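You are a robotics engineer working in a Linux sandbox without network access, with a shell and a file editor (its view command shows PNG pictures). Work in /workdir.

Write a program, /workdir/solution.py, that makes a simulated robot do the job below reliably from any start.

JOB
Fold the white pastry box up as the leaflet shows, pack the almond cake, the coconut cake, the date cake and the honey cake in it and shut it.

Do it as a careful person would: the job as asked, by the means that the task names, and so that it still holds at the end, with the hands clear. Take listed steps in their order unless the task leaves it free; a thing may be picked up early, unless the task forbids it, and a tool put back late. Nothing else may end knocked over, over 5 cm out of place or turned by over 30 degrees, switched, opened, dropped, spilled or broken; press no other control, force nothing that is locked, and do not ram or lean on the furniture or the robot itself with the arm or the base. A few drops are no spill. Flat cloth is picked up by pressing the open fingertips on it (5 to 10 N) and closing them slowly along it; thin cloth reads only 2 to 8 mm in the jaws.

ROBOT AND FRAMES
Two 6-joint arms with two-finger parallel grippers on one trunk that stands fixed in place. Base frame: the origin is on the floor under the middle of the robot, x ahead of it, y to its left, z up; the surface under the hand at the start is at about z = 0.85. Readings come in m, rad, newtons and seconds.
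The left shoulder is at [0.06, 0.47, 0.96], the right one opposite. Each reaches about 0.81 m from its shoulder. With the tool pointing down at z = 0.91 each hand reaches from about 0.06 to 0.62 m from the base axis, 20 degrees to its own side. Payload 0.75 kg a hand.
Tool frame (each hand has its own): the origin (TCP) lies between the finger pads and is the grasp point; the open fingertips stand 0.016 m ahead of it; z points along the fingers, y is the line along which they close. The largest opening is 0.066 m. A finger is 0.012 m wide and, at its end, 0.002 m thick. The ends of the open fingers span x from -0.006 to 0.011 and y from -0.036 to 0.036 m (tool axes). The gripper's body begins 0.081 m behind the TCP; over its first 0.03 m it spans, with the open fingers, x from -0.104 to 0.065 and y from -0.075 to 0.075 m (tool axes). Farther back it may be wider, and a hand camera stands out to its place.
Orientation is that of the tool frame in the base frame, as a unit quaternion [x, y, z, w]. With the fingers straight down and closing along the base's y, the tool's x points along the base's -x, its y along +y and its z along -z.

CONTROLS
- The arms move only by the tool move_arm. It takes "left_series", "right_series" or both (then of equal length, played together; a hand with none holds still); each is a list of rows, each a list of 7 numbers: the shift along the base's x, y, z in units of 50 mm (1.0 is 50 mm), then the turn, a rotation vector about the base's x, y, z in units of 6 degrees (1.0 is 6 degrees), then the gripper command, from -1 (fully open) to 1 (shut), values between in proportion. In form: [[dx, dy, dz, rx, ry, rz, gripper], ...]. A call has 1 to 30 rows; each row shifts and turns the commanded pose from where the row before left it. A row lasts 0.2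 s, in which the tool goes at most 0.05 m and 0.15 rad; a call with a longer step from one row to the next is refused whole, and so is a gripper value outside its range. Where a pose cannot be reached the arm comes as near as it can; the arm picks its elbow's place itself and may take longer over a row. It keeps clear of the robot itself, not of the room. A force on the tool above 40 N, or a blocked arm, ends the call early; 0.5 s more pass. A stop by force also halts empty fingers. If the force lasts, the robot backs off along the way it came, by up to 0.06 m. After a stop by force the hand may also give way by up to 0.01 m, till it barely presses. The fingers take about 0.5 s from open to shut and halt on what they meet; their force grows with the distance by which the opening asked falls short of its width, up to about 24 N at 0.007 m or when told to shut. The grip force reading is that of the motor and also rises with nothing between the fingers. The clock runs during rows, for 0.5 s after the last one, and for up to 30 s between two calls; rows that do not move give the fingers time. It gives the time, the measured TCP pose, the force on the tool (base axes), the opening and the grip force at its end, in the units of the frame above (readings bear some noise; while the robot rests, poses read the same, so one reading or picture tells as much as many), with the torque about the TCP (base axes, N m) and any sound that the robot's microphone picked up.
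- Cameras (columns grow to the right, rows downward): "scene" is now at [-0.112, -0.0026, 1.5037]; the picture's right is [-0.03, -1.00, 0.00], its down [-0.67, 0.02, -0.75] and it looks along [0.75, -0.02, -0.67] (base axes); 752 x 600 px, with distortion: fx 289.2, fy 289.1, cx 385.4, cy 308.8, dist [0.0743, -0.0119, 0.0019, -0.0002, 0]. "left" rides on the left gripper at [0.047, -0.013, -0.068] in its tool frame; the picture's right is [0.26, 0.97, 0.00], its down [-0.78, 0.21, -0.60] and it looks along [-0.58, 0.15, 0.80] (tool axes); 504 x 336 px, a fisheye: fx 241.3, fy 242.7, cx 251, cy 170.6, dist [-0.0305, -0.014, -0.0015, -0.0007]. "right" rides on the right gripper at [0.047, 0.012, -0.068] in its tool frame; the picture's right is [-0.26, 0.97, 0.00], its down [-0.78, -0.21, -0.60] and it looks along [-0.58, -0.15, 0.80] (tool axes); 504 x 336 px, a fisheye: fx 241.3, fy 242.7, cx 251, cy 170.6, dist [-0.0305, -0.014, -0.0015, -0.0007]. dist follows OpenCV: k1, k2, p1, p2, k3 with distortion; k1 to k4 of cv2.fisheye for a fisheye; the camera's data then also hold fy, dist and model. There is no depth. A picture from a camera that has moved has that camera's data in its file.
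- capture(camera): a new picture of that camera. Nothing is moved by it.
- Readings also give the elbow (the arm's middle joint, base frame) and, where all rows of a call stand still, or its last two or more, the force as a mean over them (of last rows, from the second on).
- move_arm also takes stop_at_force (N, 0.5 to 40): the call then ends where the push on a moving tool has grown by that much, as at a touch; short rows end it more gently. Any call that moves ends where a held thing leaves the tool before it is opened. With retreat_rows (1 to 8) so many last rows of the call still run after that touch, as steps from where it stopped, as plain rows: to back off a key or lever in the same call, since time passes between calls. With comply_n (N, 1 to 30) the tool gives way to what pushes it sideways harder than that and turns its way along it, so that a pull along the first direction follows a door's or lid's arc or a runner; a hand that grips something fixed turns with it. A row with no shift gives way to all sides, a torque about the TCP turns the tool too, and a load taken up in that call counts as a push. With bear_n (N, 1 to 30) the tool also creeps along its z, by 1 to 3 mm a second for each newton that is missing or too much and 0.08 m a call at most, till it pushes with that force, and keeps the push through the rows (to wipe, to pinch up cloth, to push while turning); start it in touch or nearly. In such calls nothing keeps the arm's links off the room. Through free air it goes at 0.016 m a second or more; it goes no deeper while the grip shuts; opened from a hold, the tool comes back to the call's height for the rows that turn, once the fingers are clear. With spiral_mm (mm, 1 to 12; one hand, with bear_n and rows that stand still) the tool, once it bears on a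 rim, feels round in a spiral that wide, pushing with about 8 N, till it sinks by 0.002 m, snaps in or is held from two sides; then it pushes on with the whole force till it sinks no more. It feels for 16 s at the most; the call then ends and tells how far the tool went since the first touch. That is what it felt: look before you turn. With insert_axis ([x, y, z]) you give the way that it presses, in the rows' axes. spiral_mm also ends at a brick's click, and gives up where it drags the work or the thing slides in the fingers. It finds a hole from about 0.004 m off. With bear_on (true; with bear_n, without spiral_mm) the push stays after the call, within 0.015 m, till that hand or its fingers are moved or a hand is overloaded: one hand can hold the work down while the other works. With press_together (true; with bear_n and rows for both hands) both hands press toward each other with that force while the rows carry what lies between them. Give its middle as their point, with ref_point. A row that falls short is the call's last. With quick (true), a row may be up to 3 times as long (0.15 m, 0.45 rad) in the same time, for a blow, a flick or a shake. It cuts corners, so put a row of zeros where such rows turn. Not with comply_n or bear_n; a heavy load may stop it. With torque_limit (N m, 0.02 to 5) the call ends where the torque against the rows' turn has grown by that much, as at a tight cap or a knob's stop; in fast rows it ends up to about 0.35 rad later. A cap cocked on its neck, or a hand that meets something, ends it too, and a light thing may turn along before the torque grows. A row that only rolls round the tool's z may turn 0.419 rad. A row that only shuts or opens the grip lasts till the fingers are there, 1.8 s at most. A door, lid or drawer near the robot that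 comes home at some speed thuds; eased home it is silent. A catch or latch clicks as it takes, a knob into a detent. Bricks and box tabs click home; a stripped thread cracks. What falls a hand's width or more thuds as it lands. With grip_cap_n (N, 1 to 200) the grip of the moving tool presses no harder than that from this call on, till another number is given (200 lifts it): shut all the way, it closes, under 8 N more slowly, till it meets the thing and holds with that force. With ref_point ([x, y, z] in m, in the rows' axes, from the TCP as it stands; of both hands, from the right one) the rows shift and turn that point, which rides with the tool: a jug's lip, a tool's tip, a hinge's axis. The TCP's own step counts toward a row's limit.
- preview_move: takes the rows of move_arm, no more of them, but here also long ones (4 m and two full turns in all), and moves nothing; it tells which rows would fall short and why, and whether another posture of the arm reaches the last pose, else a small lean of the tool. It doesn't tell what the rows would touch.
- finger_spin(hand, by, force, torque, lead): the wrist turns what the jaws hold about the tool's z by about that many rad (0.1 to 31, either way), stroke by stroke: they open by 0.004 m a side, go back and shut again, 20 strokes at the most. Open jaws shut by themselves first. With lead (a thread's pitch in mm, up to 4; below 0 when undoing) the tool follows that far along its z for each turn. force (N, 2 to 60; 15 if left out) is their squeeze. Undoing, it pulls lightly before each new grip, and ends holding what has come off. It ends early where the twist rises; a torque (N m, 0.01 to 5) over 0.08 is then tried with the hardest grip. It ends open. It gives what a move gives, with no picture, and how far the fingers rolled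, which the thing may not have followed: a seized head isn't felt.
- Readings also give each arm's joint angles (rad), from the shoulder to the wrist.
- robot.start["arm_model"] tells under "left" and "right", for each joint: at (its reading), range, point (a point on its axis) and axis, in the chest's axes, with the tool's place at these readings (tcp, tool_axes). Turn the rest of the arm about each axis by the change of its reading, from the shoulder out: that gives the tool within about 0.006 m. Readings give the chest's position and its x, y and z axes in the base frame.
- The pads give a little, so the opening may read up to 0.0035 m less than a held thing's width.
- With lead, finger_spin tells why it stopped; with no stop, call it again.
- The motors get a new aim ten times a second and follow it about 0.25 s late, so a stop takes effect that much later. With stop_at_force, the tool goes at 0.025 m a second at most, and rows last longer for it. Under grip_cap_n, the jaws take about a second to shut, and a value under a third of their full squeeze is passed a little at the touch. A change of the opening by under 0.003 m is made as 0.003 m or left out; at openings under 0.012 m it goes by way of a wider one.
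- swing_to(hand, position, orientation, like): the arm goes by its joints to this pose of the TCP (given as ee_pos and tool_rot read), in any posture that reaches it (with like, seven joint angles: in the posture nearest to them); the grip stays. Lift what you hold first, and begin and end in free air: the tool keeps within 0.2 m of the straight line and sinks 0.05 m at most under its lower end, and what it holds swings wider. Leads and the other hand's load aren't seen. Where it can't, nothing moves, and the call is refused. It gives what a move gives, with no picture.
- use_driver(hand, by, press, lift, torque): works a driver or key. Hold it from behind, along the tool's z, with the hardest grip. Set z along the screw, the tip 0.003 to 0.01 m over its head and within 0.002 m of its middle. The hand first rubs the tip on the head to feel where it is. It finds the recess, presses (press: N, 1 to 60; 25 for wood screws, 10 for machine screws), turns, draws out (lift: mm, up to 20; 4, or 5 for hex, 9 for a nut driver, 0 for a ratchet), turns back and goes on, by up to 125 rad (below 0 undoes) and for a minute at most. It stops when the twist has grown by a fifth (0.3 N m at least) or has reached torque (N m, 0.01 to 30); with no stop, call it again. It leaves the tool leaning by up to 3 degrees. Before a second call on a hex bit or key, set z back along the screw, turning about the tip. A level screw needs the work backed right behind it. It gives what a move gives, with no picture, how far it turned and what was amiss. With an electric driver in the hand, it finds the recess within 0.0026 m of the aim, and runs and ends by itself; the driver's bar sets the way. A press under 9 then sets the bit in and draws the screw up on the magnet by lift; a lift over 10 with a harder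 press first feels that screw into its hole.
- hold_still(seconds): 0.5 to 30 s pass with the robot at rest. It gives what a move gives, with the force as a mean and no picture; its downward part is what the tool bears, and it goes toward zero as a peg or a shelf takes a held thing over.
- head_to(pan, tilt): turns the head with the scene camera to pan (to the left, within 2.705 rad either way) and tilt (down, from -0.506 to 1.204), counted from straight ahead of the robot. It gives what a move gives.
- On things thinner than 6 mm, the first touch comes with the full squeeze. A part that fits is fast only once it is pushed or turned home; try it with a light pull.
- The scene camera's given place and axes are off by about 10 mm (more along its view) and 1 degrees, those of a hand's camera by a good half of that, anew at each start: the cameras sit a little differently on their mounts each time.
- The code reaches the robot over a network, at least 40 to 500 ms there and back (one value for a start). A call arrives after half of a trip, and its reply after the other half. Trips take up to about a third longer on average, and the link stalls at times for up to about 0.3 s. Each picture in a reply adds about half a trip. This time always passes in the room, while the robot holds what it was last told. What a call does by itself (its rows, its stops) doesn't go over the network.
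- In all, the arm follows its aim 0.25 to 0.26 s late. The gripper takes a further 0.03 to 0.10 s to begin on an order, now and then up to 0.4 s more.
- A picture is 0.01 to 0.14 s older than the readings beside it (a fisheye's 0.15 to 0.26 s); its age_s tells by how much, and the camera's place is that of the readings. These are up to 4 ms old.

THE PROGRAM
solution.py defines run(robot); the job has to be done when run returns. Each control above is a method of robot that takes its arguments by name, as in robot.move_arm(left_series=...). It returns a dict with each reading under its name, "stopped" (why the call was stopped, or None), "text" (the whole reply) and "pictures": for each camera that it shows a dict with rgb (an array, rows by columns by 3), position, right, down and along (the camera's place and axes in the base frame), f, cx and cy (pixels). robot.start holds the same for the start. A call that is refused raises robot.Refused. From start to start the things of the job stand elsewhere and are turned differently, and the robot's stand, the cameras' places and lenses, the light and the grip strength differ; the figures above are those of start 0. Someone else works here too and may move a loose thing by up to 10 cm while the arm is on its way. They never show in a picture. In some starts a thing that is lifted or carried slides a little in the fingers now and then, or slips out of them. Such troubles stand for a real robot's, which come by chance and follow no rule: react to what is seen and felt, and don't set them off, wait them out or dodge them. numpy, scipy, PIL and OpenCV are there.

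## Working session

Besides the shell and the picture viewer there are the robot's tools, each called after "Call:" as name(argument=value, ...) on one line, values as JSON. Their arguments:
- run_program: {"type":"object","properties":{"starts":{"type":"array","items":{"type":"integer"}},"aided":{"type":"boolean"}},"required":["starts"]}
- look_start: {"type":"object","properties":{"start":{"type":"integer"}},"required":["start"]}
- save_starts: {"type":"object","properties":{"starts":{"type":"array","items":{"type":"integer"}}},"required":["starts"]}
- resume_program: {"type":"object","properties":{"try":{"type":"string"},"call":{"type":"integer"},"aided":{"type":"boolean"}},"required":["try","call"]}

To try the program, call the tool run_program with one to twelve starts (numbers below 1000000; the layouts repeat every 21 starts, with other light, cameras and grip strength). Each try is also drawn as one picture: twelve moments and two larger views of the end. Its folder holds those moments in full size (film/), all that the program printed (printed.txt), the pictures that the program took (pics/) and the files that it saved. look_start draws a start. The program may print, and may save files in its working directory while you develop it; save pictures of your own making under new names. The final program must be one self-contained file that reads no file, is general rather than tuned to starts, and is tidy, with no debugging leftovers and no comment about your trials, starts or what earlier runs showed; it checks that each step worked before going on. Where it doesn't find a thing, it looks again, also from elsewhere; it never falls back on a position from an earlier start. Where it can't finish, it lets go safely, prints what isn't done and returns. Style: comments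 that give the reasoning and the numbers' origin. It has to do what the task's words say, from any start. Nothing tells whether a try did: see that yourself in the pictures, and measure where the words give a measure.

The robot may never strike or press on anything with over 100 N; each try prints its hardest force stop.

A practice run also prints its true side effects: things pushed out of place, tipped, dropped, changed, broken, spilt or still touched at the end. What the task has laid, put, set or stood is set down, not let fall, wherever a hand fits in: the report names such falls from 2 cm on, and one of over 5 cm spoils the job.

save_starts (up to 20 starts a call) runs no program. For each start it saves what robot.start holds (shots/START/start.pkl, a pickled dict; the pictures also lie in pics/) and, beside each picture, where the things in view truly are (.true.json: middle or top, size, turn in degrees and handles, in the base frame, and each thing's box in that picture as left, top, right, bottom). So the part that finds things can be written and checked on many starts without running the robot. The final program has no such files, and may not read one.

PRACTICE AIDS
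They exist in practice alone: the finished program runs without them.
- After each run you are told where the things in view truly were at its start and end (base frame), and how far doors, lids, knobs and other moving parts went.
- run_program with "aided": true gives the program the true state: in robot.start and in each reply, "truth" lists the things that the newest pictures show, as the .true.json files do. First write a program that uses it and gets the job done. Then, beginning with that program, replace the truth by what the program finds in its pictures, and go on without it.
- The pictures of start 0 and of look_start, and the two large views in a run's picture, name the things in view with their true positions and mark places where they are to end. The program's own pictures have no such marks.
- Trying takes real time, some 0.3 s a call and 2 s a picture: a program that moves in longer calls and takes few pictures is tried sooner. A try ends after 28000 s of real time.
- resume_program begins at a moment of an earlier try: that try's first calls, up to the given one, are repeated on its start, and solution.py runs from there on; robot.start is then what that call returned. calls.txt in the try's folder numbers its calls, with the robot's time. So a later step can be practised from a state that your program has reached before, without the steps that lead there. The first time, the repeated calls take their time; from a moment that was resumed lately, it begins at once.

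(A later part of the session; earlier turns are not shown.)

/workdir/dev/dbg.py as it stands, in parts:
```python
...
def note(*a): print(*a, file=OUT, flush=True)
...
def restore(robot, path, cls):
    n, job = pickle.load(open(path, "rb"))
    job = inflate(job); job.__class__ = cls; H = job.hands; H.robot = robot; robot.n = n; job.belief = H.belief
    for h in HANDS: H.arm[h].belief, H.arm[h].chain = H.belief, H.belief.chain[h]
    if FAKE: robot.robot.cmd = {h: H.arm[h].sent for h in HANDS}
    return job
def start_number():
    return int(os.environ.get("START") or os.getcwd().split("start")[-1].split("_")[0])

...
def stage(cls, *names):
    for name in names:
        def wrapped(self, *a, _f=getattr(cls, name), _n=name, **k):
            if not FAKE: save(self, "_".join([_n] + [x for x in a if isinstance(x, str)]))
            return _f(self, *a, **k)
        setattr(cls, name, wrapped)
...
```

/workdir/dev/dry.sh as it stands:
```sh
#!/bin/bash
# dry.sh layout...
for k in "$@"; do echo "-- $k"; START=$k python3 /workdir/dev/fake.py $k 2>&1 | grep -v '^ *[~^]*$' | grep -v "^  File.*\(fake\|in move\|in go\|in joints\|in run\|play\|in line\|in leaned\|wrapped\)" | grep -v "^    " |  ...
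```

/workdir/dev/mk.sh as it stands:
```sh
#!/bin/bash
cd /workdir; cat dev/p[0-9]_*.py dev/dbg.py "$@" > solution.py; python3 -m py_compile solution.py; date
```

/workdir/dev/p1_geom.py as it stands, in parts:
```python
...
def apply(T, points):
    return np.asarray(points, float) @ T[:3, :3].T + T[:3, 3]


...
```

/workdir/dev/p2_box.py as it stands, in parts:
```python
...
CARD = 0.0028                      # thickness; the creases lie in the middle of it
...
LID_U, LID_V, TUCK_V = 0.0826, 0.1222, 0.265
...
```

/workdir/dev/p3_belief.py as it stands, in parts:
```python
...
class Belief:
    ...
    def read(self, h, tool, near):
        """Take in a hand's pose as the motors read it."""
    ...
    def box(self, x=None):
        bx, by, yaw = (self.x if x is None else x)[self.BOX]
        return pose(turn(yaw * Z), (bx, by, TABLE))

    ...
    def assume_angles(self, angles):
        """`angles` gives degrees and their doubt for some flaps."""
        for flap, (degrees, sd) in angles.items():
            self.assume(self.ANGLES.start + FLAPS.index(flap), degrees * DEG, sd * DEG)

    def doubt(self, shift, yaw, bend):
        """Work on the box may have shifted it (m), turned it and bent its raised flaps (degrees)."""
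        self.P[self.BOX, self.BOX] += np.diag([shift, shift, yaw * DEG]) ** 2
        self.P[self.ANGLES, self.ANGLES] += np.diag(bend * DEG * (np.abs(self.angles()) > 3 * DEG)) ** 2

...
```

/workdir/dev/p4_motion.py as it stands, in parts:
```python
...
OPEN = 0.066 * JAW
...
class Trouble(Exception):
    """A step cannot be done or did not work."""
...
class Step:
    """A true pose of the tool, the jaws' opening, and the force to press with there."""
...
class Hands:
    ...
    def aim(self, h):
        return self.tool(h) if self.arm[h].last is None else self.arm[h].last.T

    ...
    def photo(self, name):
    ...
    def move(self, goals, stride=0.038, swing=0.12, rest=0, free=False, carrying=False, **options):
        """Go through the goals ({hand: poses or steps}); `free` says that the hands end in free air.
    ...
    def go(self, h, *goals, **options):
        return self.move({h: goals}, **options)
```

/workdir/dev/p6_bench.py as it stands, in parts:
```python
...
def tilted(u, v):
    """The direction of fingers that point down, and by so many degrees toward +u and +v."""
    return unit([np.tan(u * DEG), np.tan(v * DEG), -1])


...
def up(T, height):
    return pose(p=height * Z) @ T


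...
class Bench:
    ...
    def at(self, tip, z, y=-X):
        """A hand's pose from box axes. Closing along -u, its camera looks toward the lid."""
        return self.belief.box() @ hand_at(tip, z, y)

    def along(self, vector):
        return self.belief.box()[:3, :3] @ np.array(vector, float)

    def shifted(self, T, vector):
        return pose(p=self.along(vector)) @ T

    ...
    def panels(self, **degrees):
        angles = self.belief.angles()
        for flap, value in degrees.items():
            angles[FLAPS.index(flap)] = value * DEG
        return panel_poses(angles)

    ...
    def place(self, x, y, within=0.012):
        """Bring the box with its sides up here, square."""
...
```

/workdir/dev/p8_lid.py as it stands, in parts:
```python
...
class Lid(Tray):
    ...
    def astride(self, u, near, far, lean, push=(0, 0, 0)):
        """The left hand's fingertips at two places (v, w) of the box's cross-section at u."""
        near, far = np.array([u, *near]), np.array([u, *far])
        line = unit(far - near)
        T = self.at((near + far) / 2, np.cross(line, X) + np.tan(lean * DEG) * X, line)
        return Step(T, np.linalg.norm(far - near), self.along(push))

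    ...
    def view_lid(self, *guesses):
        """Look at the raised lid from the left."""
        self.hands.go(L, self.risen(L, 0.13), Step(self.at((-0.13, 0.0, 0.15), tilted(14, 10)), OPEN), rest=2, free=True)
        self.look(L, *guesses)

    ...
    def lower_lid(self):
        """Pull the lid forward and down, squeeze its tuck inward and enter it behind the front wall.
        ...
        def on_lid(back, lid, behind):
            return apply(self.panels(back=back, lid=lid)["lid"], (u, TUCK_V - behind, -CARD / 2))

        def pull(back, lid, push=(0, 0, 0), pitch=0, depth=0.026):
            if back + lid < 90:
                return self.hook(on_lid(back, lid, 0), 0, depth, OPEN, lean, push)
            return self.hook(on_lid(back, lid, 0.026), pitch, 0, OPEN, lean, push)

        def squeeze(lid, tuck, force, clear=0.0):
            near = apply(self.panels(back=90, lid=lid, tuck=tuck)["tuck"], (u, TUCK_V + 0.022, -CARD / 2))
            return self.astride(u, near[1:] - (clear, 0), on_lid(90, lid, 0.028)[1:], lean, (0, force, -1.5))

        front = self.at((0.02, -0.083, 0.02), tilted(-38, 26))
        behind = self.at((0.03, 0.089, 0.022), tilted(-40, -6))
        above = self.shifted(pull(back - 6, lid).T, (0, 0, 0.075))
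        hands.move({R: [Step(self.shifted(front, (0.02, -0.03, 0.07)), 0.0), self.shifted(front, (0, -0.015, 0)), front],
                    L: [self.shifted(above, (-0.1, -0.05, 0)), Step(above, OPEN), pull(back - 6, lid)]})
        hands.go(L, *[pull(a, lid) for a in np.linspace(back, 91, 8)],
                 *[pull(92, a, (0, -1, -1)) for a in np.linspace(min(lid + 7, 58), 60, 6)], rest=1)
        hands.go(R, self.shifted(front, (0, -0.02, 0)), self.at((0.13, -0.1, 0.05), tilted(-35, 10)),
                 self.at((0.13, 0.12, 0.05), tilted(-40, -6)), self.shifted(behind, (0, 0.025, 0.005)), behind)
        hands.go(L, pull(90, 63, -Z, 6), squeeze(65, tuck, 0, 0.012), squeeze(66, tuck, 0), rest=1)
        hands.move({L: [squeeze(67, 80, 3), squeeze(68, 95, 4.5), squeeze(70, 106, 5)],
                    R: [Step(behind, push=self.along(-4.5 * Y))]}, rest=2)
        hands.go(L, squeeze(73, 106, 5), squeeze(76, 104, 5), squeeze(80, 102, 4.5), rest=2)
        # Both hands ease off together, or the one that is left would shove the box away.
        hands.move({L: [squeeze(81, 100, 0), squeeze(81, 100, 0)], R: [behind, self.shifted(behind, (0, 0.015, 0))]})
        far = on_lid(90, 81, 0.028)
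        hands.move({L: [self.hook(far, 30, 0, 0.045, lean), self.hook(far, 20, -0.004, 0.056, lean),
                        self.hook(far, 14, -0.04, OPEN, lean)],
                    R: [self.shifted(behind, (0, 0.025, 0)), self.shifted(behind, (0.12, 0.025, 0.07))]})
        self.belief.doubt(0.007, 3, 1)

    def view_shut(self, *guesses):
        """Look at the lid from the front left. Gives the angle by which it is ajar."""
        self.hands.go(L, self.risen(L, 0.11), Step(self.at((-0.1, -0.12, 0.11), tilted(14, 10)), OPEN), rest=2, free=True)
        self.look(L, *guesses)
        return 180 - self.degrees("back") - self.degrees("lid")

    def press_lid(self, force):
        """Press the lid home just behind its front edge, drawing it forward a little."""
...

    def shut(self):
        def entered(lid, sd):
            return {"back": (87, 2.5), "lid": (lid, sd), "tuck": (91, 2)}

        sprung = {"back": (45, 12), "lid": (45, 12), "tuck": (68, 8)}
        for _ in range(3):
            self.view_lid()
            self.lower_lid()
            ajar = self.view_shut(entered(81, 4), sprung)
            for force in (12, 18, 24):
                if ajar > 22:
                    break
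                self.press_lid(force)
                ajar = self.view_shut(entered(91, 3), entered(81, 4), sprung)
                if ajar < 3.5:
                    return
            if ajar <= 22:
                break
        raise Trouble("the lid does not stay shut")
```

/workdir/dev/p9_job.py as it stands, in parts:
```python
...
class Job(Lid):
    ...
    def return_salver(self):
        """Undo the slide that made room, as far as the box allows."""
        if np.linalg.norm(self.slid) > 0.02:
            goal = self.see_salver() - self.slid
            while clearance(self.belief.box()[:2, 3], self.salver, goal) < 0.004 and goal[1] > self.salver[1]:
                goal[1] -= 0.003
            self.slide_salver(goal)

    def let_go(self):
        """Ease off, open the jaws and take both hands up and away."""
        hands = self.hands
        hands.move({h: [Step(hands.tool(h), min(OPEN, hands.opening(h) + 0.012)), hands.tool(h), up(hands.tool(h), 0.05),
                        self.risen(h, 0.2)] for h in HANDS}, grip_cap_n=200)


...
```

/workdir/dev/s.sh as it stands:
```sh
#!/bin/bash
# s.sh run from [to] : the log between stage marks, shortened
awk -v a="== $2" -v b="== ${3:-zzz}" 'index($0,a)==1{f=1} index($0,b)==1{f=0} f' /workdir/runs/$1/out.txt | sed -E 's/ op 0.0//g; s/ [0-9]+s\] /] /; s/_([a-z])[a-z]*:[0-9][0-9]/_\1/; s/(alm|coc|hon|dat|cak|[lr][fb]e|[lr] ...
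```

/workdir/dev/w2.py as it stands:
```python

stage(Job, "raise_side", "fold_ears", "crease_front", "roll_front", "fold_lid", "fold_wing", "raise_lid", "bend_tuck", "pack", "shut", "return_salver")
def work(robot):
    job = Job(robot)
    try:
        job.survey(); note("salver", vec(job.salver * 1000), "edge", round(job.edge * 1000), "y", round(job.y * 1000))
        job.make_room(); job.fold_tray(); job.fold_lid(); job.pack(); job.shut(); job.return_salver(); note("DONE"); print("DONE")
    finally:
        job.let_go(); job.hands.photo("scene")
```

```bash
cd /workdir && cat dev/p2_box.py
```

```text
# ---------------------------------------------------------------- the box
# Box frame: origin on the table under the middle of the floor panel, u to the right,
# v toward the lid, w up. All sizes were measured on the flat blank.

CARD = 0.0028                      # thickness; the creases lie in the middle of it
HALF_U, HALF_V = 0.0865, 0.0765    # floor panel, middle to crease
WALL = 0.0455                      # crease to rim
EAR_V = 0.0731                     # the ears' creases
LID_U, LID_V, TUCK_V = 0.0826, 0.1222, 0.265
ROLL_V = (-0.1214, -0.1283)        # the two creases of the front wall's top


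def mirrored(half):
    return half + [(-u, v) for u, v in half[::-1]]


def build_panels():
    """name: (parent, a point on the crease, the axis that folds it up, convex outline)."""
    rim = HALF_U + WALL
    panels = {
        "floor": (None, (0, 0), X, mirrored([(HALF_U, -HALF_V), (HALF_U, HALF_V)])),
        "front": ("floor", (0, -HALF_V), -X, mirrored([(HALF_U, ROLL_V[0]), (HALF_U, -HALF_V)])),
        "top": ("front", (0, ROLL_V[0]), -X, mirrored([(0.0835, ROLL_V[1]), (0.0835, ROLL_V[0])])),
        "inner": ("top", (0, ROLL_V[1]), -X, mirrored([(0.0815, -0.172), (0.0835, ROLL_V[1])])),
        "back": ("floor", (0, HALF_V), X, mirrored([(HALF_U, HALF_V), (HALF_U, LID_V)])),
        "lid": ("back", (0, LID_V), X, mirrored([(LID_U, LID_V), (LID_U, TUCK_V)])),
        "tuck": ("lid", (0, TUCK_V), X, mirrored([(0.0765, TUCK_V), (0.0655, 0.302)])),
    }
    halves = {
        "side": ("floor", (HALF_U, 0), -Y,
                 [(HALF_U, -EAR_V), (rim, -EAR_V), (rim, EAR_V), (HALF_U, EAR_V)]),
        "front ear": ("side", (0.11, -EAR_V), -X,
                      [(0.0895, -0.1324), (0.12, -0.1324), (0.1304, -0.112), (0.1304, -EAR_V),
                       (0.0895, -EAR_V)]),
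        "back ear": ("side", (0.11, EAR_V), X,
                     [(0.0895, EAR_V), (0.1304, EAR_V), (0.1304, 0.105), (0.12, 0.1256),
                      (0.0895, 0.1256)]),
        "wing": ("lid", (LID_U, 0.19), -Y,
                 [(LID_U, 0.128), (0.093, 0.132), (0.103, 0.141), (0.112, 0.154), (0.12, 0.17),
                  (0.12, 0.244), (LID_U, 0.2575)]),
    }
    for which, s in (("left", -1), ("right", 1)):
        for name, (parent, (u, v), axis, outline) in halves.items():
            parent = f"{which} side" if parent == "side" else parent
            panels[f"{which} {name}"] = (parent, (s * u, v), axis * (1, s, 1),
                                         [(s * a, b) for a, b in outline[::s]])
    return panels


PANELS = build_panels()
NAMES = list(PANELS)
FLAPS = NAMES[1:]
OUTLINES = [np.array(PANELS[name][3]) for name in NAMES]
CUT, CREASE = 0, 1


def panel_poses(angles):
    """For each panel, the map from its place in the flat blank (w = 0 mid-card) to the box frame."""
    poses = {"floor": pose(p=(0, 0, CARD / 2))}
    for name, angle in zip(FLAPS, angles):
        parent, point, axis, _ = PANELS[name]
        poses[name] = poses[parent] @ about(np.r_[point, 0.0], axis, angle)
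    return poses


def depth_inside(outline, points):
    """How far flat points lie inside a counter-clockwise convex outline."""
    along = unit(np.roll(outline, -1, 0) - outline)
    inward = np.c_[-along[:, 1], along[:, 0]]
    return (points @ inward.T - (outline * inward).sum(1)).min(-1)


def build_marks(step=0.005):
    """Points on the cut edges and creases: panel, kind, place, and the way out of the panel."""
    marks = []
    for k, name in enumerate(NAMES):
        lines = list(zip(OUTLINES[k], np.roll(OUTLINES[k], -1, 0)))
        if name == "floor":    # the two slots for the tabs, drawn clockwise as they are holes
            for u0, u1 in ((0.029, 0.066), (-0.066, -0.029)):
                slot = np.array([(u0, -0.0725), (u0, -0.068), (u1, -0.068), (u1, -0.0725)])
                lines += zip(slot, np.roll(slot, -1, 0))
        for a, b in lines:
            n = max(1, int(np.linalg.norm(b - a) / step))
            out = unit([b[1] - a[1], a[0] - b[0]])
            for point in a + np.outer((np.arange(n) + 0.5) / n, b - a):
                if name == "inner" and out[1] < -0.9 and 0.031 < abs(point[0]) < 0.064:
                    point = point + 0.003 * out    # the tabs
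                beyond = [NAMES[j] for j, o in enumerate(OUTLINES)
                          if j != k and depth_inside(o, point + 0.001 * out) > 0]
                if not beyond:
                    marks.append((k, CUT, *point, *out))
                elif beyond[0] == PANELS[name][0]:
                    marks.append((k, CREASE, *point, *out))
    marks = np.array(marks)
    zero = np.zeros(len(marks))
    return marks[:, 0].astype(int), marks[:, 1].astype(int), np.c_[marks[:, 2:4], zero], np.c_[marks[:, 4:6], zero]


MARK_PANEL, MARK_KIND, MARK_PLACE, MARK_OUT = build_marks()


def lineage(name):
    return [] if name == "floor" else [name] + lineage(PANELS[name][0])


CARRIES = np.array([[flap in lineage(name) for flap in FLAPS] for name in NAMES])


def hidden(poses, eye, points, own):
    """Which box-frame points have another panel between them and the eye."""
    covered = np.zeros(len(points), bool)
    for k, name in enumerate(NAMES):
        back = inverse(poses[name])
        e, p = apply(back, eye), apply(back, points)
        crossing = (e[2] * p[:, 2] < 0) & (np.abs(p[:, 2]) > 0.4 * CARD) & (own != k)
        if crossing.any():
            t = e[2] / (e[2] - p[crossing, 2])
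            through = e[:2] + t[:, None] * (p[crossing, :2] - e[:2])
            covered[crossing] |= depth_inside(OUTLINES[k], through) > -0.001
    return covered


class Photo:
    """One picture, with what is needed to look for the box's edges in it."""

    def __init__(self, pic, black=0.36):
        self.pic = pic
        self.grey = pic["rgb"].astype(np.float32).mean(2)
        # The robot is black and a fisheye's corners are too: no card is to be found there.
        dark = cv2.GaussianBlur(self.grey, (0, 0), 1.2) < black * np.percentile(self.grey, 92)
        dark = cv2.morphologyEx(dark.astype(np.uint8), cv2.MORPH_OPEN, np.ones((5, 5), np.uint8))
        dark[[0, -1]] = dark[:, [0, -1]] = 1
        self.blind = cv2.dilate(dark, np.ones((7, 7), np.uint8)).astype(np.float32)

    def sample(self, image, px):
        px = px.astype(np.float32)
        return cv2.remap(image, px[..., 0], px[..., 1], cv2.INTER_LINEAR, borderMode=cv2.BORDER_REPLICATE)

    def marks(self, camera, angles):
        """The marks in sight of a camera (box frame): indices, pixels, normals, and the pixels'
        motion along the normals for a small move of the box and for each flap's angle."""
        poses = panel_poses(angles)
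        T = np.array([poses[name] for name in NAMES])[MARK_PANEL]
        eye, face = camera[:3, 3], T[:, :3, 2]
        points = np.einsum("nij,nj->ni", T[:, :3, :3], MARK_PLACE) + T[:, :3, 3]
        out = np.einsum("nij,nj->ni", T[:, :3, :3], MARK_OUT)
        facing = (unit(eye - points) * face).sum(1)
        points = points + np.sign(facing)[:, None] * face * CARD / 2
        px = project(self.pic, camera, points)
        keep = (self.sample(self.blind, px[None])[0] < 0.5) & (np.abs(facing) > 0.12)
        keep &= (points - eye) @ camera[:3, 2] > 0.01
        keep[keep] = ~hidden(poses, eye, points[keep], MARK_PANEL[keep])
        index = np.flatnonzero(keep)
        points, px, out, face = points[index], px[index], out[index], face[index]
        slope = np.stack([project(self.pic, camera, points + 1e-4 * e) - px for e in (X, Y, Z)], -1) / 1e-4
        along = unit(np.einsum("nij,nj->ni", slope, np.cross(face, out)))
        normal = np.c_[-along[:, 1], along[:, 0]]
        normal *= np.sign(np.einsum("ni,nij,nj->n", normal, slope, out))[:, None]
        g = np.einsum("ni,nij->nj", normal, slope)
        J = [g, np.cross(points, g)]
        for j, name in enumerate(FLAPS):
            parent, point, axis, _ = PANELS[name]
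            swing = np.cross(poses[parent][:3, :3] @ axis, points - apply(poses[parent], np.r_[point, 0]))
            J.append(((swing * g).sum(1) * CARRIES[MARK_PANEL[index], j])[:, None])
        return index, px, normal, np.hstack(J)

    def candidates(self, index, px, normal, angles, reach):
        """For each mark the four best edges of its kind along its normal: offsets and merits."""
        s = np.arange(-reach - 3, reach + 3.01, 0.5)
        line = px[:, None] + s[:, None] * normal[:, None]
        along = np.c_[normal[:, 1], -normal[:, 0]][:, None]
        profile = np.mean([self.sample(self.grey, line + k * along) for k in (-2, -1, 0, 1, 2)], 0)
        fall = -gaussian_filter1d(profile, 1.8, order=1, mode="nearest") * 5
        furrow = gaussian_filter1d(profile, 3.6, order=2, mode="nearest") * 45
        bent = np.abs(np.r_[0, angles][MARK_PANEL[index]]) > 15 * DEG
        crease = (MARK_KIND[index] == CREASE)[:, None]
        # A cut edge mostly falls from white card to a darker ground; a flat crease is a
        # dark furrow, a bent one a step either way.
        merit = np.where(crease, np.where(bent[:, None], 0.5 * np.abs(fall), furrow),
                         np.maximum(fall, -0.25 * fall))
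        offset, strength = peaks(merit * (self.sample(self.blind, line) < 0.5), s)
        return offset, strength**2 / (strength**2 + 25)

    def fit(self, camera, angles, prior, rng):
        """Match the model to the picture. `prior` is the covariance of (box move, flap angles).
        Gives that change, the information about it, and the share of marks that found an edge."""
        root = np.linalg.cholesky(prior + 1e-12 * np.eye(len(prior)))
        z, spread = np.zeros(len(prior)), 1.0
        for stage in range(5):
            y = root @ z
            index, px, normal, J = self.marks(inverse(nudge(y)) @ camera, angles + y[6:])
            if len(index) < 25:
                return None
            A = J @ root
            sigma = np.percentile(np.linalg.norm(A, axis=1), 85) * spread
            reach = int(np.clip(3 * sigma, 4, 45))
            offset, merit = self.candidates(index, px, normal, angles + y[6:], reach)
            step = np.zeros(len(z))
            if reach > 4:
                step = search(A, offset, merit, z, spread, sigma, reach, rng)
            for width in (2.0, 1.5, 1.0, 1.0):
                miss = offset - (A @ step)[:, None]
                match = merit * np.exp(-0.5 * (miss / width) ** 2)
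                weight = match / (match.sum(1, keepdims=True) + 0.1)
                # Neighbouring marks err together, so each counts as good to 2 px only.
                w = weight.sum(1) / 2.0**2
                step = step + np.linalg.solve(A.T @ (w[:, None] * A) + np.eye(len(z)),
                                              A.T @ (weight * miss).sum(1) / 2.0**2 - z - step)
            z = z + step
            spread *= 0.35
            if stage and reach <= 4:
                break
        return root @ z, J.T @ (w[:, None] * J), index, match.max(1)


def peaks(profiles, s):
    """Places and heights of the four highest peaks in each row, sampled at the offsets s."""
    inner = profiles[:, 1:-1]
    heights = np.where((inner > profiles[:, :-2]) & (inner >= profiles[:, 2:]), np.maximum(inner, 0), 0)
    heights[:, :4] = heights[:, -4:] = 0
    best = np.argsort(-heights, axis=1)[:, :4]
    rows = np.arange(len(profiles))[:, None]
    a, b, c = (profiles[rows, best + k] for k in range(3))
    places = s[best + 1] + 0.25 * (a - c) / np.minimum(a - 2 * b + c, -1e-6)
    return np.where(heights[rows, best] > 0, places, 0), heights[rows, best]


def search(A, offset, merit, z, spread, sigma, reach, rng):
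    """Cross-entropy search for the step that lays most marks on edges, from blurred to sharp."""
    grid = np.arange(-reach - 1, reach + 1.01, 0.5)
    rows = np.arange(len(A)) * len(grid)
    mean, root = np.zeros(len(z)), spread * np.eye(len(z))
    for width in np.geomspace(max(0.45 * min(sigma, 15), 1.5), 1.3, 6):
        table = (merit[..., None] * np.exp(-0.5 * ((grid - offset[..., None]) / width) ** 2)).max(1)
        table[:, [0, -1]] = 0
        steps = mean + rng.standard_normal((700, len(z))) @ root.T
        steps[0] = mean
        cells = np.clip(np.rint((steps @ A.T - grid[0]) * 2), 0, len(grid) - 1).astype(int)
        score = table.ravel()[cells + rows].sum(1) - 0.7 * ((z + steps) ** 2).sum(1)
        elite = steps[np.argsort(-score)[:40]]
        mean = elite.mean(0)
        root = np.linalg.cholesky(np.cov(elite.T) + 0.08 * root @ root.T)
    return mean
```

```bash
cd /workdir && cat dev/pics.py; ls runs/045_start26/pics | tail -22; cat dev/lib.py | head -40
```

```text
import sys,glob,cv2,numpy as np
# usage: pics.py cols scale run:idx[,idx][:x0,y0,x1,y1] ...   (idx = k-th picture taken by the program, or a file stem)
cols,scale=int(sys.argv[1]),float(sys.argv[2]); ims=[]
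for a in sys.argv[3:]:
    p=a.split(':'); d=glob.glob(f'/workdir/runs/{p[0]}')[0]
    fs=[f for f in sorted(glob.glob(d+'/pics/*.png')) if '/000_' not in f]
    for i in p[1].split(','):
        if i[0]=='f': f=sorted(glob.glob(d+'/film/*.png'))[int(i[1:])]
        else: f=fs[int(i)] if i.lstrip('-').isdigit() else f'{d}/pics/{i}.png'
        im=cv2.imread(f)
        if len(p)>2: x0,y0,x1,y1=map(int,p[2].split(',')); im=im[y0:y1,x0:x1]
        im=cv2.resize(im,None,fx=scale,fy=scale,interpolation=cv2.INTER_CUBIC)
        cv2.putText(im,p[0][-7:]+' '+i+' '+f.split('/')[-1][:-4],(4,14),0,0.5,(0,255,0),1); ims.append(im)
h=max(i.shape[0] for i in ims); w=max(i.shape[1] for i in ims)
ims=[cv2.copyMakeBorder(i,0,h-i.shape[0],0,w-i.shape[1],0) for i in ims]
while len(ims)%cols: ims.append(ims[0]*0)
cv2.imwrite('/workdir/v/a.png',np.vstack([np.hstack(ims[i:i+cols]) for i in range(0,len(ims),cols)]))
272_left.json
272_left.png
274_left.json
274_left.png
275_scene.json
275_scene.png
286_left.json
286_left.png
288_left.json
288_left.png
289_scene.json
289_scene.png
299_left.json
299_left.png
304_left.json
304_left.png
308_left.json
308_left.png
312_left.json
312_left.png
315_scene.json
315_scene.png
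import glob,json,pickle
for f in sorted(glob.glob('/workdir/dev/p[0-9]*_*.py')):
    exec(compile(open(f).read(),f,'exec'))
np.set_printoptions(precision=2,suppress=True,linewidth=200)
def load(path):
    p=json.load(open(path.replace('.png','.json')))
    p['rgb']=cv2.imread(path)[:,:,::-1].copy()
    return p
def draw(pic,camera,angles,scale=2,match=None):
    ph=Photo(pic); idx,px,n,J=ph.marks(camera,angles)
    im=cv2.resize(pic['rgb'][:,:,::-1],None,fx=scale,fy=scale,interpolation=cv2.INTER_CUBIC)
    for i,p in zip(idx,px): cv2.circle(im,tuple(int(round(v)) for v in (p+0.5)*scale-0.5),1,(0,0,255) if MARK_KIND[i]==CUT else (255,0,0),-1)
    return im
def sheet(ims,cols,name='/workdir/v/a.png'):
    h=max(i.shape[0] for i in ims); w=max(i.shape[1] for i in ims)
    ims=[cv2.copyMakeBorder(i,0,h-i.shape[0],0,w-i.shape[1],0) for i in ims]
    while len(ims)%cols: ims.append(ims[0]*0)
    cv2.imwrite(name,np.vstack([np.hstack(ims[i:i+cols]) for i in range(0,len(ims),cols)]))
def true_box(things):
    t={th['name']:th for th in things}; b=t['white pastry box']
    return pose(turn(Z*b['yaw']*DEG),[b['centre'][0],b['centre'][1],TABLE])
```

```bash
cd /workdir && python3 dev/pics.py 3 1 045_start26:272_left,274_left,275_scene:0,0,752,600 045_start26:299_left,304_left,312_left
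```

```text
(no output)
```

View /workdir/v/a.png

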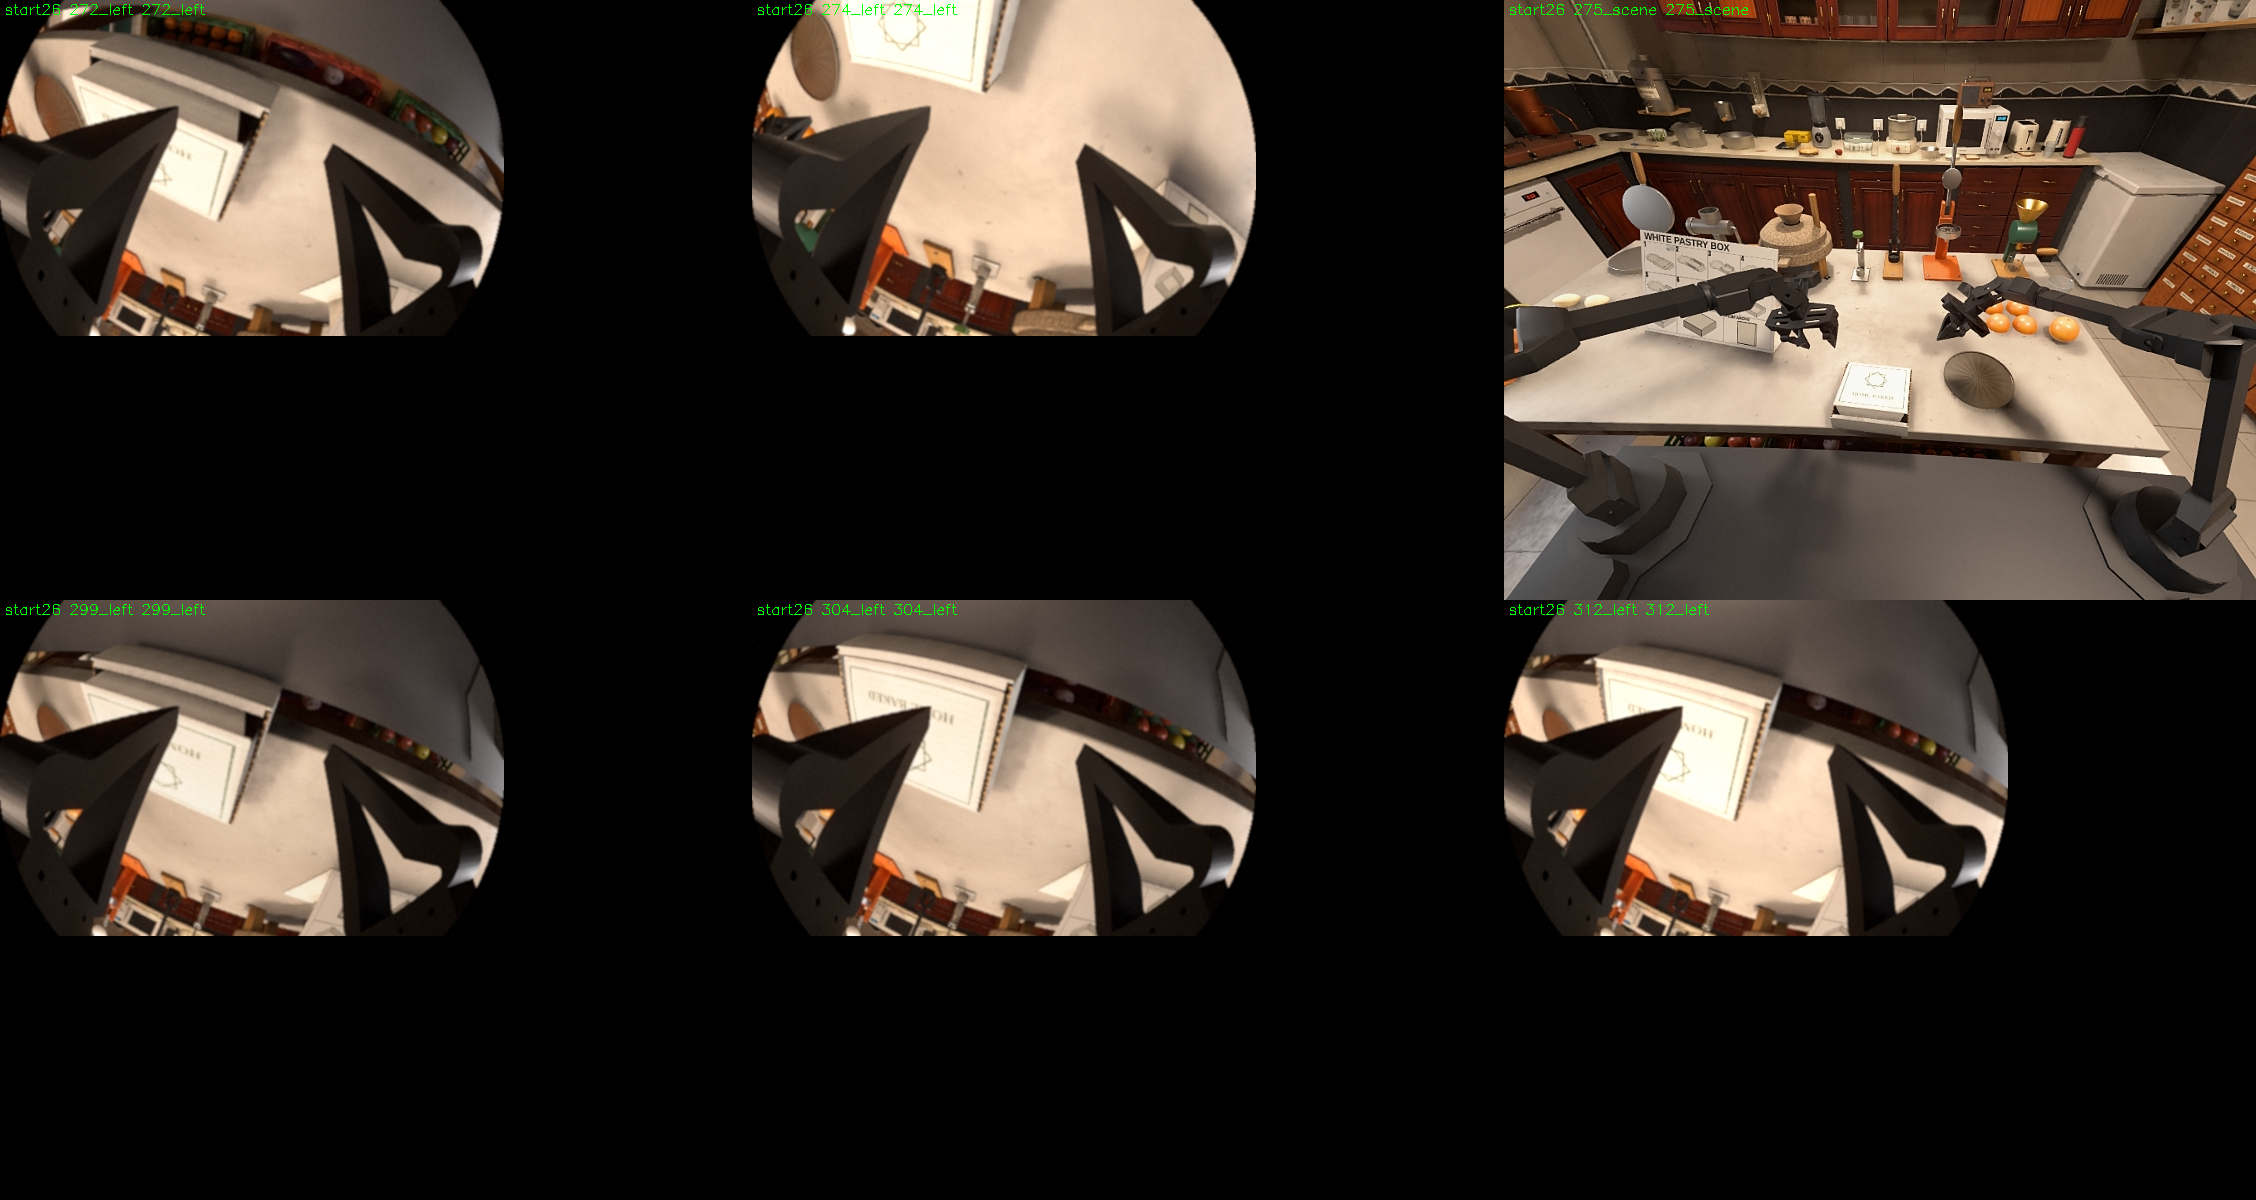

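```bash
cd /workdir && python3 - <<'E'
s=open('dev/p8_lid.py').read()
a=s.index("        def squeeze(lid, tuck, force, clear=0.0):")
b=s.index("    def view_shut(")
s=s[:a]+'''        def squeeze(lid, tuck, force, clear=0.0):
            _, v, w = apply(self.panels(back=90, lid=lid, tuck=tuck)["tuck"], (u, TUCK_V + 0.022, -CARD / 2))
            # The near finger stays above the front wall's rim, or it would shove the box.
            return self.astride(u, (v - clear, max(w, 0.054)), on_lid(90, lid, 0.028)[1:], lean, (0, force, -1.5))

        def sink(lid, near, force):
            return self.astride(u, near, on_lid(90, lid, 0.028)[1:], lean, (0, 0, -force))

        front = self.at((0.02, -0.081, 0.02), tilted(-38, 26))
        behind = self.at((0.03, 0.089, 0.022), tilted(-40, -6))
        above = self.shifted(pull(back - 6, lid).T, (0, 0, 0.075))
        hands.move({R: [Step(self.shifted(front, (0.02, -0.03, 0.07)), 0.0), self.shifted(front, (0, -0.015, 0)), front],
                    L: [self.shifted(above, (-0.1, -0.05, 0)), Step(above, OPEN), pull(back - 6, lid)]})
        hands.move({L: [*[pull(a, lid) for a in np.linspace(back, 91, 8)],
                        *[pull(92, a, (0, -1, -1)) for a in np.linspace(min(lid + 7, 58), 60, 6)]],
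                    R: [front, Step(front, push=self.along(2 * Y))]}, rest=1)
        hands.go(R, self.shifted(front, (0, -0.02, 0)), self.at((0.13, -0.1, 0.05), tilted(-35, 10)),
                 self.at((0.13, 0.12, 0.05), tilted(-40, -6)), self.shifted(behind, (0, 0.025, 0.005)), behind)
        hands.go(L, pull(90, 63, -Z, 6), squeeze(65, tuck, 0, 0.016), squeeze(66, tuck, 0), rest=1)
        hands.move({L: [squeeze(67, 80, 3), squeeze(68, 95, 4.5), squeeze(70, 106, 5)],
                    R: [Step(behind, push=self.along(-4.5 * Y))]}, rest=2)
        hands.go(L, squeeze(73, 106, 5), squeeze(76, 104, 5), squeeze(80, 102, 4.5), rest=2)
        # Both hands ease off together, or the one that is left would shove the box away.
        hands.move({L: [squeeze(82, 100, 0), squeeze(82, 100, 0)], R: [behind, self.shifted(behind, (0, 0.015, 0))]})
        hands.go(L, sink(83, (-0.07, 0.058), 2), sink(84, (-0.076, 0.062), 3), sink(87, (-0.079, 0.06), 4),
                 sink(90, (-0.079, 0.057), 4), rest=3)
        hands.move({L: [hands.aim(L), up(hands.aim(L), 0.012), up(hands.aim(L), 0.05)],
                    R: [self.shifted(behind, (0, 0.025, 0)), self.shifted(behind, (0.12, 0.025, 0.07))]})
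        self.belief.doubt(0.007, 3, 1)

'''+s[b:]
a=s.index("    def shut(self):")
s=s[:a]+'''    def shut(self):
        def entered(lid, sd):
            return {"back": (87.5, 2), "lid": (lid, sd), "tuck": (88, 2)}

        guesses = entered(91, 3), entered(83, 4), {"back": (45, 12), "lid": (45, 12), "tuck": (68, 8)}
        for _ in range(4):
            self.view_lid()
            self.place(self.edge + 0.11, self.belief.box()[1, 3], 0.02)
            self.lower_lid()
            ajar = self.view_shut(*guesses)
            for force in (7, 12, 18):
                if not 1.5 < ajar < 22:
                    break
                self.press_lid(force)
                ajar = self.view_shut(*guesses)
            if ajar < 3.5:
                return
            if ajar < 22:
                break
        raise Trouble("the lid does not stay shut")
'''
open('dev/p8_lid.py','w').write(s)
E
cat > dev/w3.py <<'E'
import glob
stage(Job, "pack", "shut", "return_salver")
def work(robot):
    job = restore(robot, glob.glob(f"/workdir/runs/045_start{start_number()}/at_*_shut.pkl")[0], Job)
    job.belief.assume_angles({"top": (87, 0.5), "inner": (92, 0.5)})
    try:
        job.shut(); job.return_salver(); note("DONE"); print("DONE")
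    finally:
        job.let_go(); job.hands.photo("scene")
E
N=30 dev/mk.sh dev/w2.py; dev/dry.sh 1 5 2>&1 | tail -8; dev/mk.sh dev/w3.py; cat dev/p7_tray.py | sed -n '/def view_front/,$p'
```

```text
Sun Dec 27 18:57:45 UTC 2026
call 38 fold_ear:1296: row 3/5 hands 19 mm L bar R bar
call 39 fold_ear:1293: row 16/19 hands 15 mm L bar R bar
call 40 fold_ear:1296: row 3/5 hands 14 mm L bar R bar
call 142 fold_wing:1545: row 4/4 hands 19 mm L bar R bar
call 152 raise_lid:1575: row 10/10 hands 19 mm L bar R bar
call 159 bend_tuck:1613: row 10/10 hands 20 mm L motor R bar
DONE
end: call 235 time 444
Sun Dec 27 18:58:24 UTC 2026
    def view_front(self):
        """Look at the front wall with both hands. Tells whether it stands: let go with its tabs
        out of their slots, it springs back to about 52 degrees."""
        self.hands.move({h: [self.risen(h, 0.075), Step(self.at((SIDE[h] * 0.08, -0.075, 0.085), tilted(-SIDE[h] * 28, 0)), 0.0)]
                         for h in HANDS}, rest=2, free=True)
        standing = {"front": (90, 2), "top": (86, 1), "inner": (93, 1)}
        sprung = {"front": (52, 12), "top": (40, 8), "inner": (69, 10)}
        self.look(L, standing, sprung)
        self.look(R)
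        return self.degrees("front") > 80

    def fold_front(self):
        hands = self.hands
        self.crease_front()
        guess = {"front": (10, 6), "top": (18, 10), "inner": (42, 10)}
        for _ in range(4):
            hands.move({L: [Step(self.at((-0.06, 0.02, 0.09), tilted(20, 0)), 0.0)],
                        R: [self.at((0.15, -0.1, 0.09), tilted(-30, 10)),
                            Step(self.at((0.08, -0.17, 0.08), tilted(-20, 10), -Y), OPEN)]}, rest=2, free=True)
            self.look(R, guess)
            self.hold(L, (-0.024, 0.035, 0.0035), tilted(26, -5), 24)
            hands.clicks, guess = 0, {}
            self.catch_tabs(self.roll_front())
            for presses, across in enumerate((-0.0695, -0.071, -0.068, None)):
                if not self.view_front():
                    break
                if presses and hands.clicks >= (2 if across else 1):    # two clicks may sound as one
                    return
                if across:
                    self.press_tabs(across)
        raise Trouble("the front wall's tabs do not click into their slots")

    def fold_tray(self):
        self.drag_blank(0.37, self.y)
        for h in HANDS:
            self.hands.go(OTHER[h], *self.aside(OTHER[h]))
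            self.raise_side(h)
        for h in (R, L):
            self.fold_ears(h)
            if h == R:
                self.hands.move({L: [self.risen(L, 0.066), self.at((-0.11, 0.06, 0.09), tilted(25, 0))],
                                 R: [Step(self.at((0.1, 0.03, 0.09), tilted(-25, 0)), 0.0)]}, rest=2, free=True)
                self.look(L)
        self.fold_front()
```

Call:
resume_program(try="045_start22", call=215, aided=true)

```text
start 22: the program ran to its end; ended at 467 s after 19 calls; force stops 0; side effects: none; picture: runs/046_start22/film.png
truly, at the start (base frame, m): white pastry box middle [0.398, 0.069, 0.851], turned -99.0 degrees; almond cake middle [0.426, -0.297, 0.864], turned 99.0 degrees; white pastry box inside top [0.4, 0.069, 0.853], turned -99.0 degrees; coconut cake middle [0.358, -0.248, 0.864], turned 9.0 degrees; date cake middle [0.377, -0.365, 0.863], turned 9.0 degrees; honey cake middle [0.309, -0.316, 0.863], turned 99.0 degrees; white pastry box right front ear middle [0.28, -0.022, 0.851], turned to -0.0 degrees (shut 90.0, open 0.0); white pastry box front wall middle [0.3, 0.085, 0.851], turned to -0.0 degrees (shut 90.0, open 0.0); white pastry box wall top middle [0.275, 0.089, 0.851], turned to -0.0 degrees (shut 90.0, open 0.0); white pastry box inner wall middle [0.249, 0.094, 0.851], turned to -0.0 degrees (shut 90.0, open 0.0); white pastry box right side middle [0.38, -0.039, 0.851], turned to 0.0 degrees (shut 90.0, open 0.0); cake salver middle [0.367, -0.307, 0.853], turned 54.0 degrees; white pastry box left front ear middle [0.315, 0.193, 0.851], turned to -0.0 degrees (shut 90.0, open 0.0); white pastry box right back ear middle [0.478, -0.054, 0.851], turned to 0.0 degrees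 (shut 90.0, open 0.0); white pastry box left side middle [0.416, 0.177, 0.851], turned to 0.0 degrees (shut 90.0, open 0.0); white pastry box back wall middle [0.496, 0.053, 0.851], turned to -0.0 degrees (shut 90.0, open 0.0)
truly, at the end (base frame, m): white pastry box middle [0.316, 0.031, 0.851], turned -93.0 degrees; white pastry box inside top [0.318, 0.031, 0.853], turned -93.0 degrees; date cake middle [0.296, 0.075, 0.862], turned 93.0 degrees; white pastry box lid flap middle [0.252, 0.034, 0.903], turned to 91.0 degrees (shut 90.0, open 0.0); white pastry box wall top middle [0.243, 0.034, 0.897], turned to 85.9 degrees (shut 90.0, open 0.0); white pastry box left lid wing middle [0.323, 0.112, 0.892], turned to 90.6 degrees (shut 90.0, open 0.0); white pastry box front wall middle [0.239, 0.034, 0.874], turned to 89.3 degrees (shut 90.0, open 0.0); white pastry box inner wall middle [0.246, 0.034, 0.875], turned to 93.1 degrees (shut 90.0, open 0.0); white pastry box left side middle [0.32, 0.117, 0.874], turned to 89.2 degrees (shut 90.0, open 0.0); white pastry box lid middle [0.325, 0.03, 0.908], turned to 84.0 degrees (shut 90.0, open 0.0); white pastry box right lid wing middle [0.315, -0.049, 0.892], turned to 96.9 degrees (shut 90.0, open 0.0); white pastry box right side middle [0.312, -0.055, 0.874], turned to 90.5 degrees (shut 90.0, open 0.0); white pastry box back wall middle [0.394, 0.027, 0.874], turned to 86.3 degrees (shut 90.0, open 0.0); cake salver middle [0.367, -0.307, 0.853], turned 54.0 degrees; orange half middle [0.595, -0.425, 0.868], turned 83.0 degrees; orange half middle [0.68, -0.425, 0.868], turned 88.0 degrees
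truly, parts that move: white pastry box right front ear turns from 90 (shut) to 0 (open) degrees: -0 at the start, -77.9 to 172 on the way, 89.6 at the end; white pastry box front wall turns from 90 (shut) to 0 (open) degrees: -0 at the start, -0 to 90.6 on the way, 89.3 at the end; white pastry box wall top turns from 90 (shut) to 0 (open) degrees: -0 at the start, -0 to 87.7 on the way, 85.9 at the end; white pastry box inner wall turns from 90 (shut) to 0 (open) degrees: -0 at the start, -0 to 134.6 on the way, 93.1 at the end; white pastry box right side turns from 90 (shut) to 0 (open) degrees: 0 at the start, 0 to 160.7 on the way, 90.5 at the end; white pastry box left front ear turns from 90 (shut) to 0 (open) degrees: -0 at the start, -77.8 to 172 on the way, 89.6 at the end; white pastry box right back ear turns from 90 (shut) to 0 (open) degrees: 0 at the start, -77.8 to 172 on the way, 89.3 at the end; white pastry box left side turns from 90 (shut) to 0 (open) degrees: 0 at the start, 0 to 160.7 on the way, 89.2 at the end
DONE
```

```bash
cd /workdir && dev/s.sh 046_start22 shut; python3 dev/pics.py 3 1 046_start22:-4,-3,-2
```

```text
== shut call 215
[216] view_l57 L -130,-1,148 off 0,-1,-2 F -4,-3,-2 op 68.0 | box=324,28,-91 lw=91
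  (217) see left 0.75 0.1s err 2,4,0 lfe 86/90 rs 94/90
[218] lower_l60 R 22,-83,22 off 2,-2,2 F 3,0,2 L -18,179,102 off 2,-3,4 F -4,-7,-1 op 68.0 | box=326,28,-91 li=21 rw=97 tu=65
[219] lower_l62 L -19,-61,103 off 1,1,0 F 3,4,0 op 68.4 R 23,-76,23 off 3,5,3 F 4,-2,1 | box=329,29,-88 li=63
[220] lower_l65 R 30,91,21 off 0,2,-1 F -6,7,0 | box=323,30,-90 ba=91 li=62
[221] lower_l67 L -19,-53,94 off 1,-3,0 F -5,-4,-1 op 44.4 | box=316,31,-89 ba=90 li=66 tu=73
[222] lower_l68 L -23,-42,80 off -3,4,-1 F 4,0,1 op 31.0 R 30,84,20 off 0,-5,-2 F -2,7,-2 | box=321,35,-93 li=69 tu=122
[223] lower_l70 L -24,-44,62 off -4,7,1 F -5,-5,2 op 32.3 | box=321,36,-94 ba=91 li=78 tu=124  STOP in row 5 (left hand): the held thing left the tool; the commanded p
[224] lower_l70 L -22,-41,65 off -2,9,4 F -3,-3,0 op 32.3 | box=322,33,-94 ba=88 li=79 tu=123  STOP in row 3 (left hand): the held thing left the tool; the commanded p
[225] lower_l70 L -22,-41,65 off -2,10,4 F 4,0,2 op 31.9 |
[226] lower_l72 L -20,-44,70 off 0,7,10 F 1,1,1 op 31.9 R 28,104,40 off -2,0,18 F -1,1,1 | box=321,32,-93 ba=90 li=76 tu=121  STOP in row 2 (left hand): the held thing le
[227] lower_l72 L -19,-46,68 off 1,5,9 F -1,2,2 op 31.9 R 27,108,39 off -3,4,17 F 5,-7,0 | ba=91 tu=120
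[228] lower_l73 L -18,-56,61 off 2,2,8 F -5,-4,0 op 41.3 | box=316,31,-93 ba=89 li=87 tu=92
[229] lower_l75 L -18,-56,110 off 2,2,7 F 0,-1,-2 op 41.3 R 149,119,105 off -1,5,13 F -4,5,-1 | li=84 tu=91
[230] view_s81 L -97,-118,120 off 3,2,10 F 5,3,0 op 68.0 |
  (231) see left 0.57 0.1s err 2,5,0 li 93/84 tu 88/91 lfe 86/90 rw 100/97
== return_salver call 231
DONE
[232] let_g55 L -95,-117,200 off -2,-2,0 F 1,-1,-3 op 68.0 R 147,128,214 off -4,2,14 F 1,0,-3 op 12.6 |Traceback (most recent call last):
  File "/workdir/dev/pics.py", line 9, in <module>
    else: f=fs[int(i)] if i.lstrip('-').isdigit() else f'{d}/pics/{i}.png'
            ~~^^^^^^^^
IndexError: list index out of range
```

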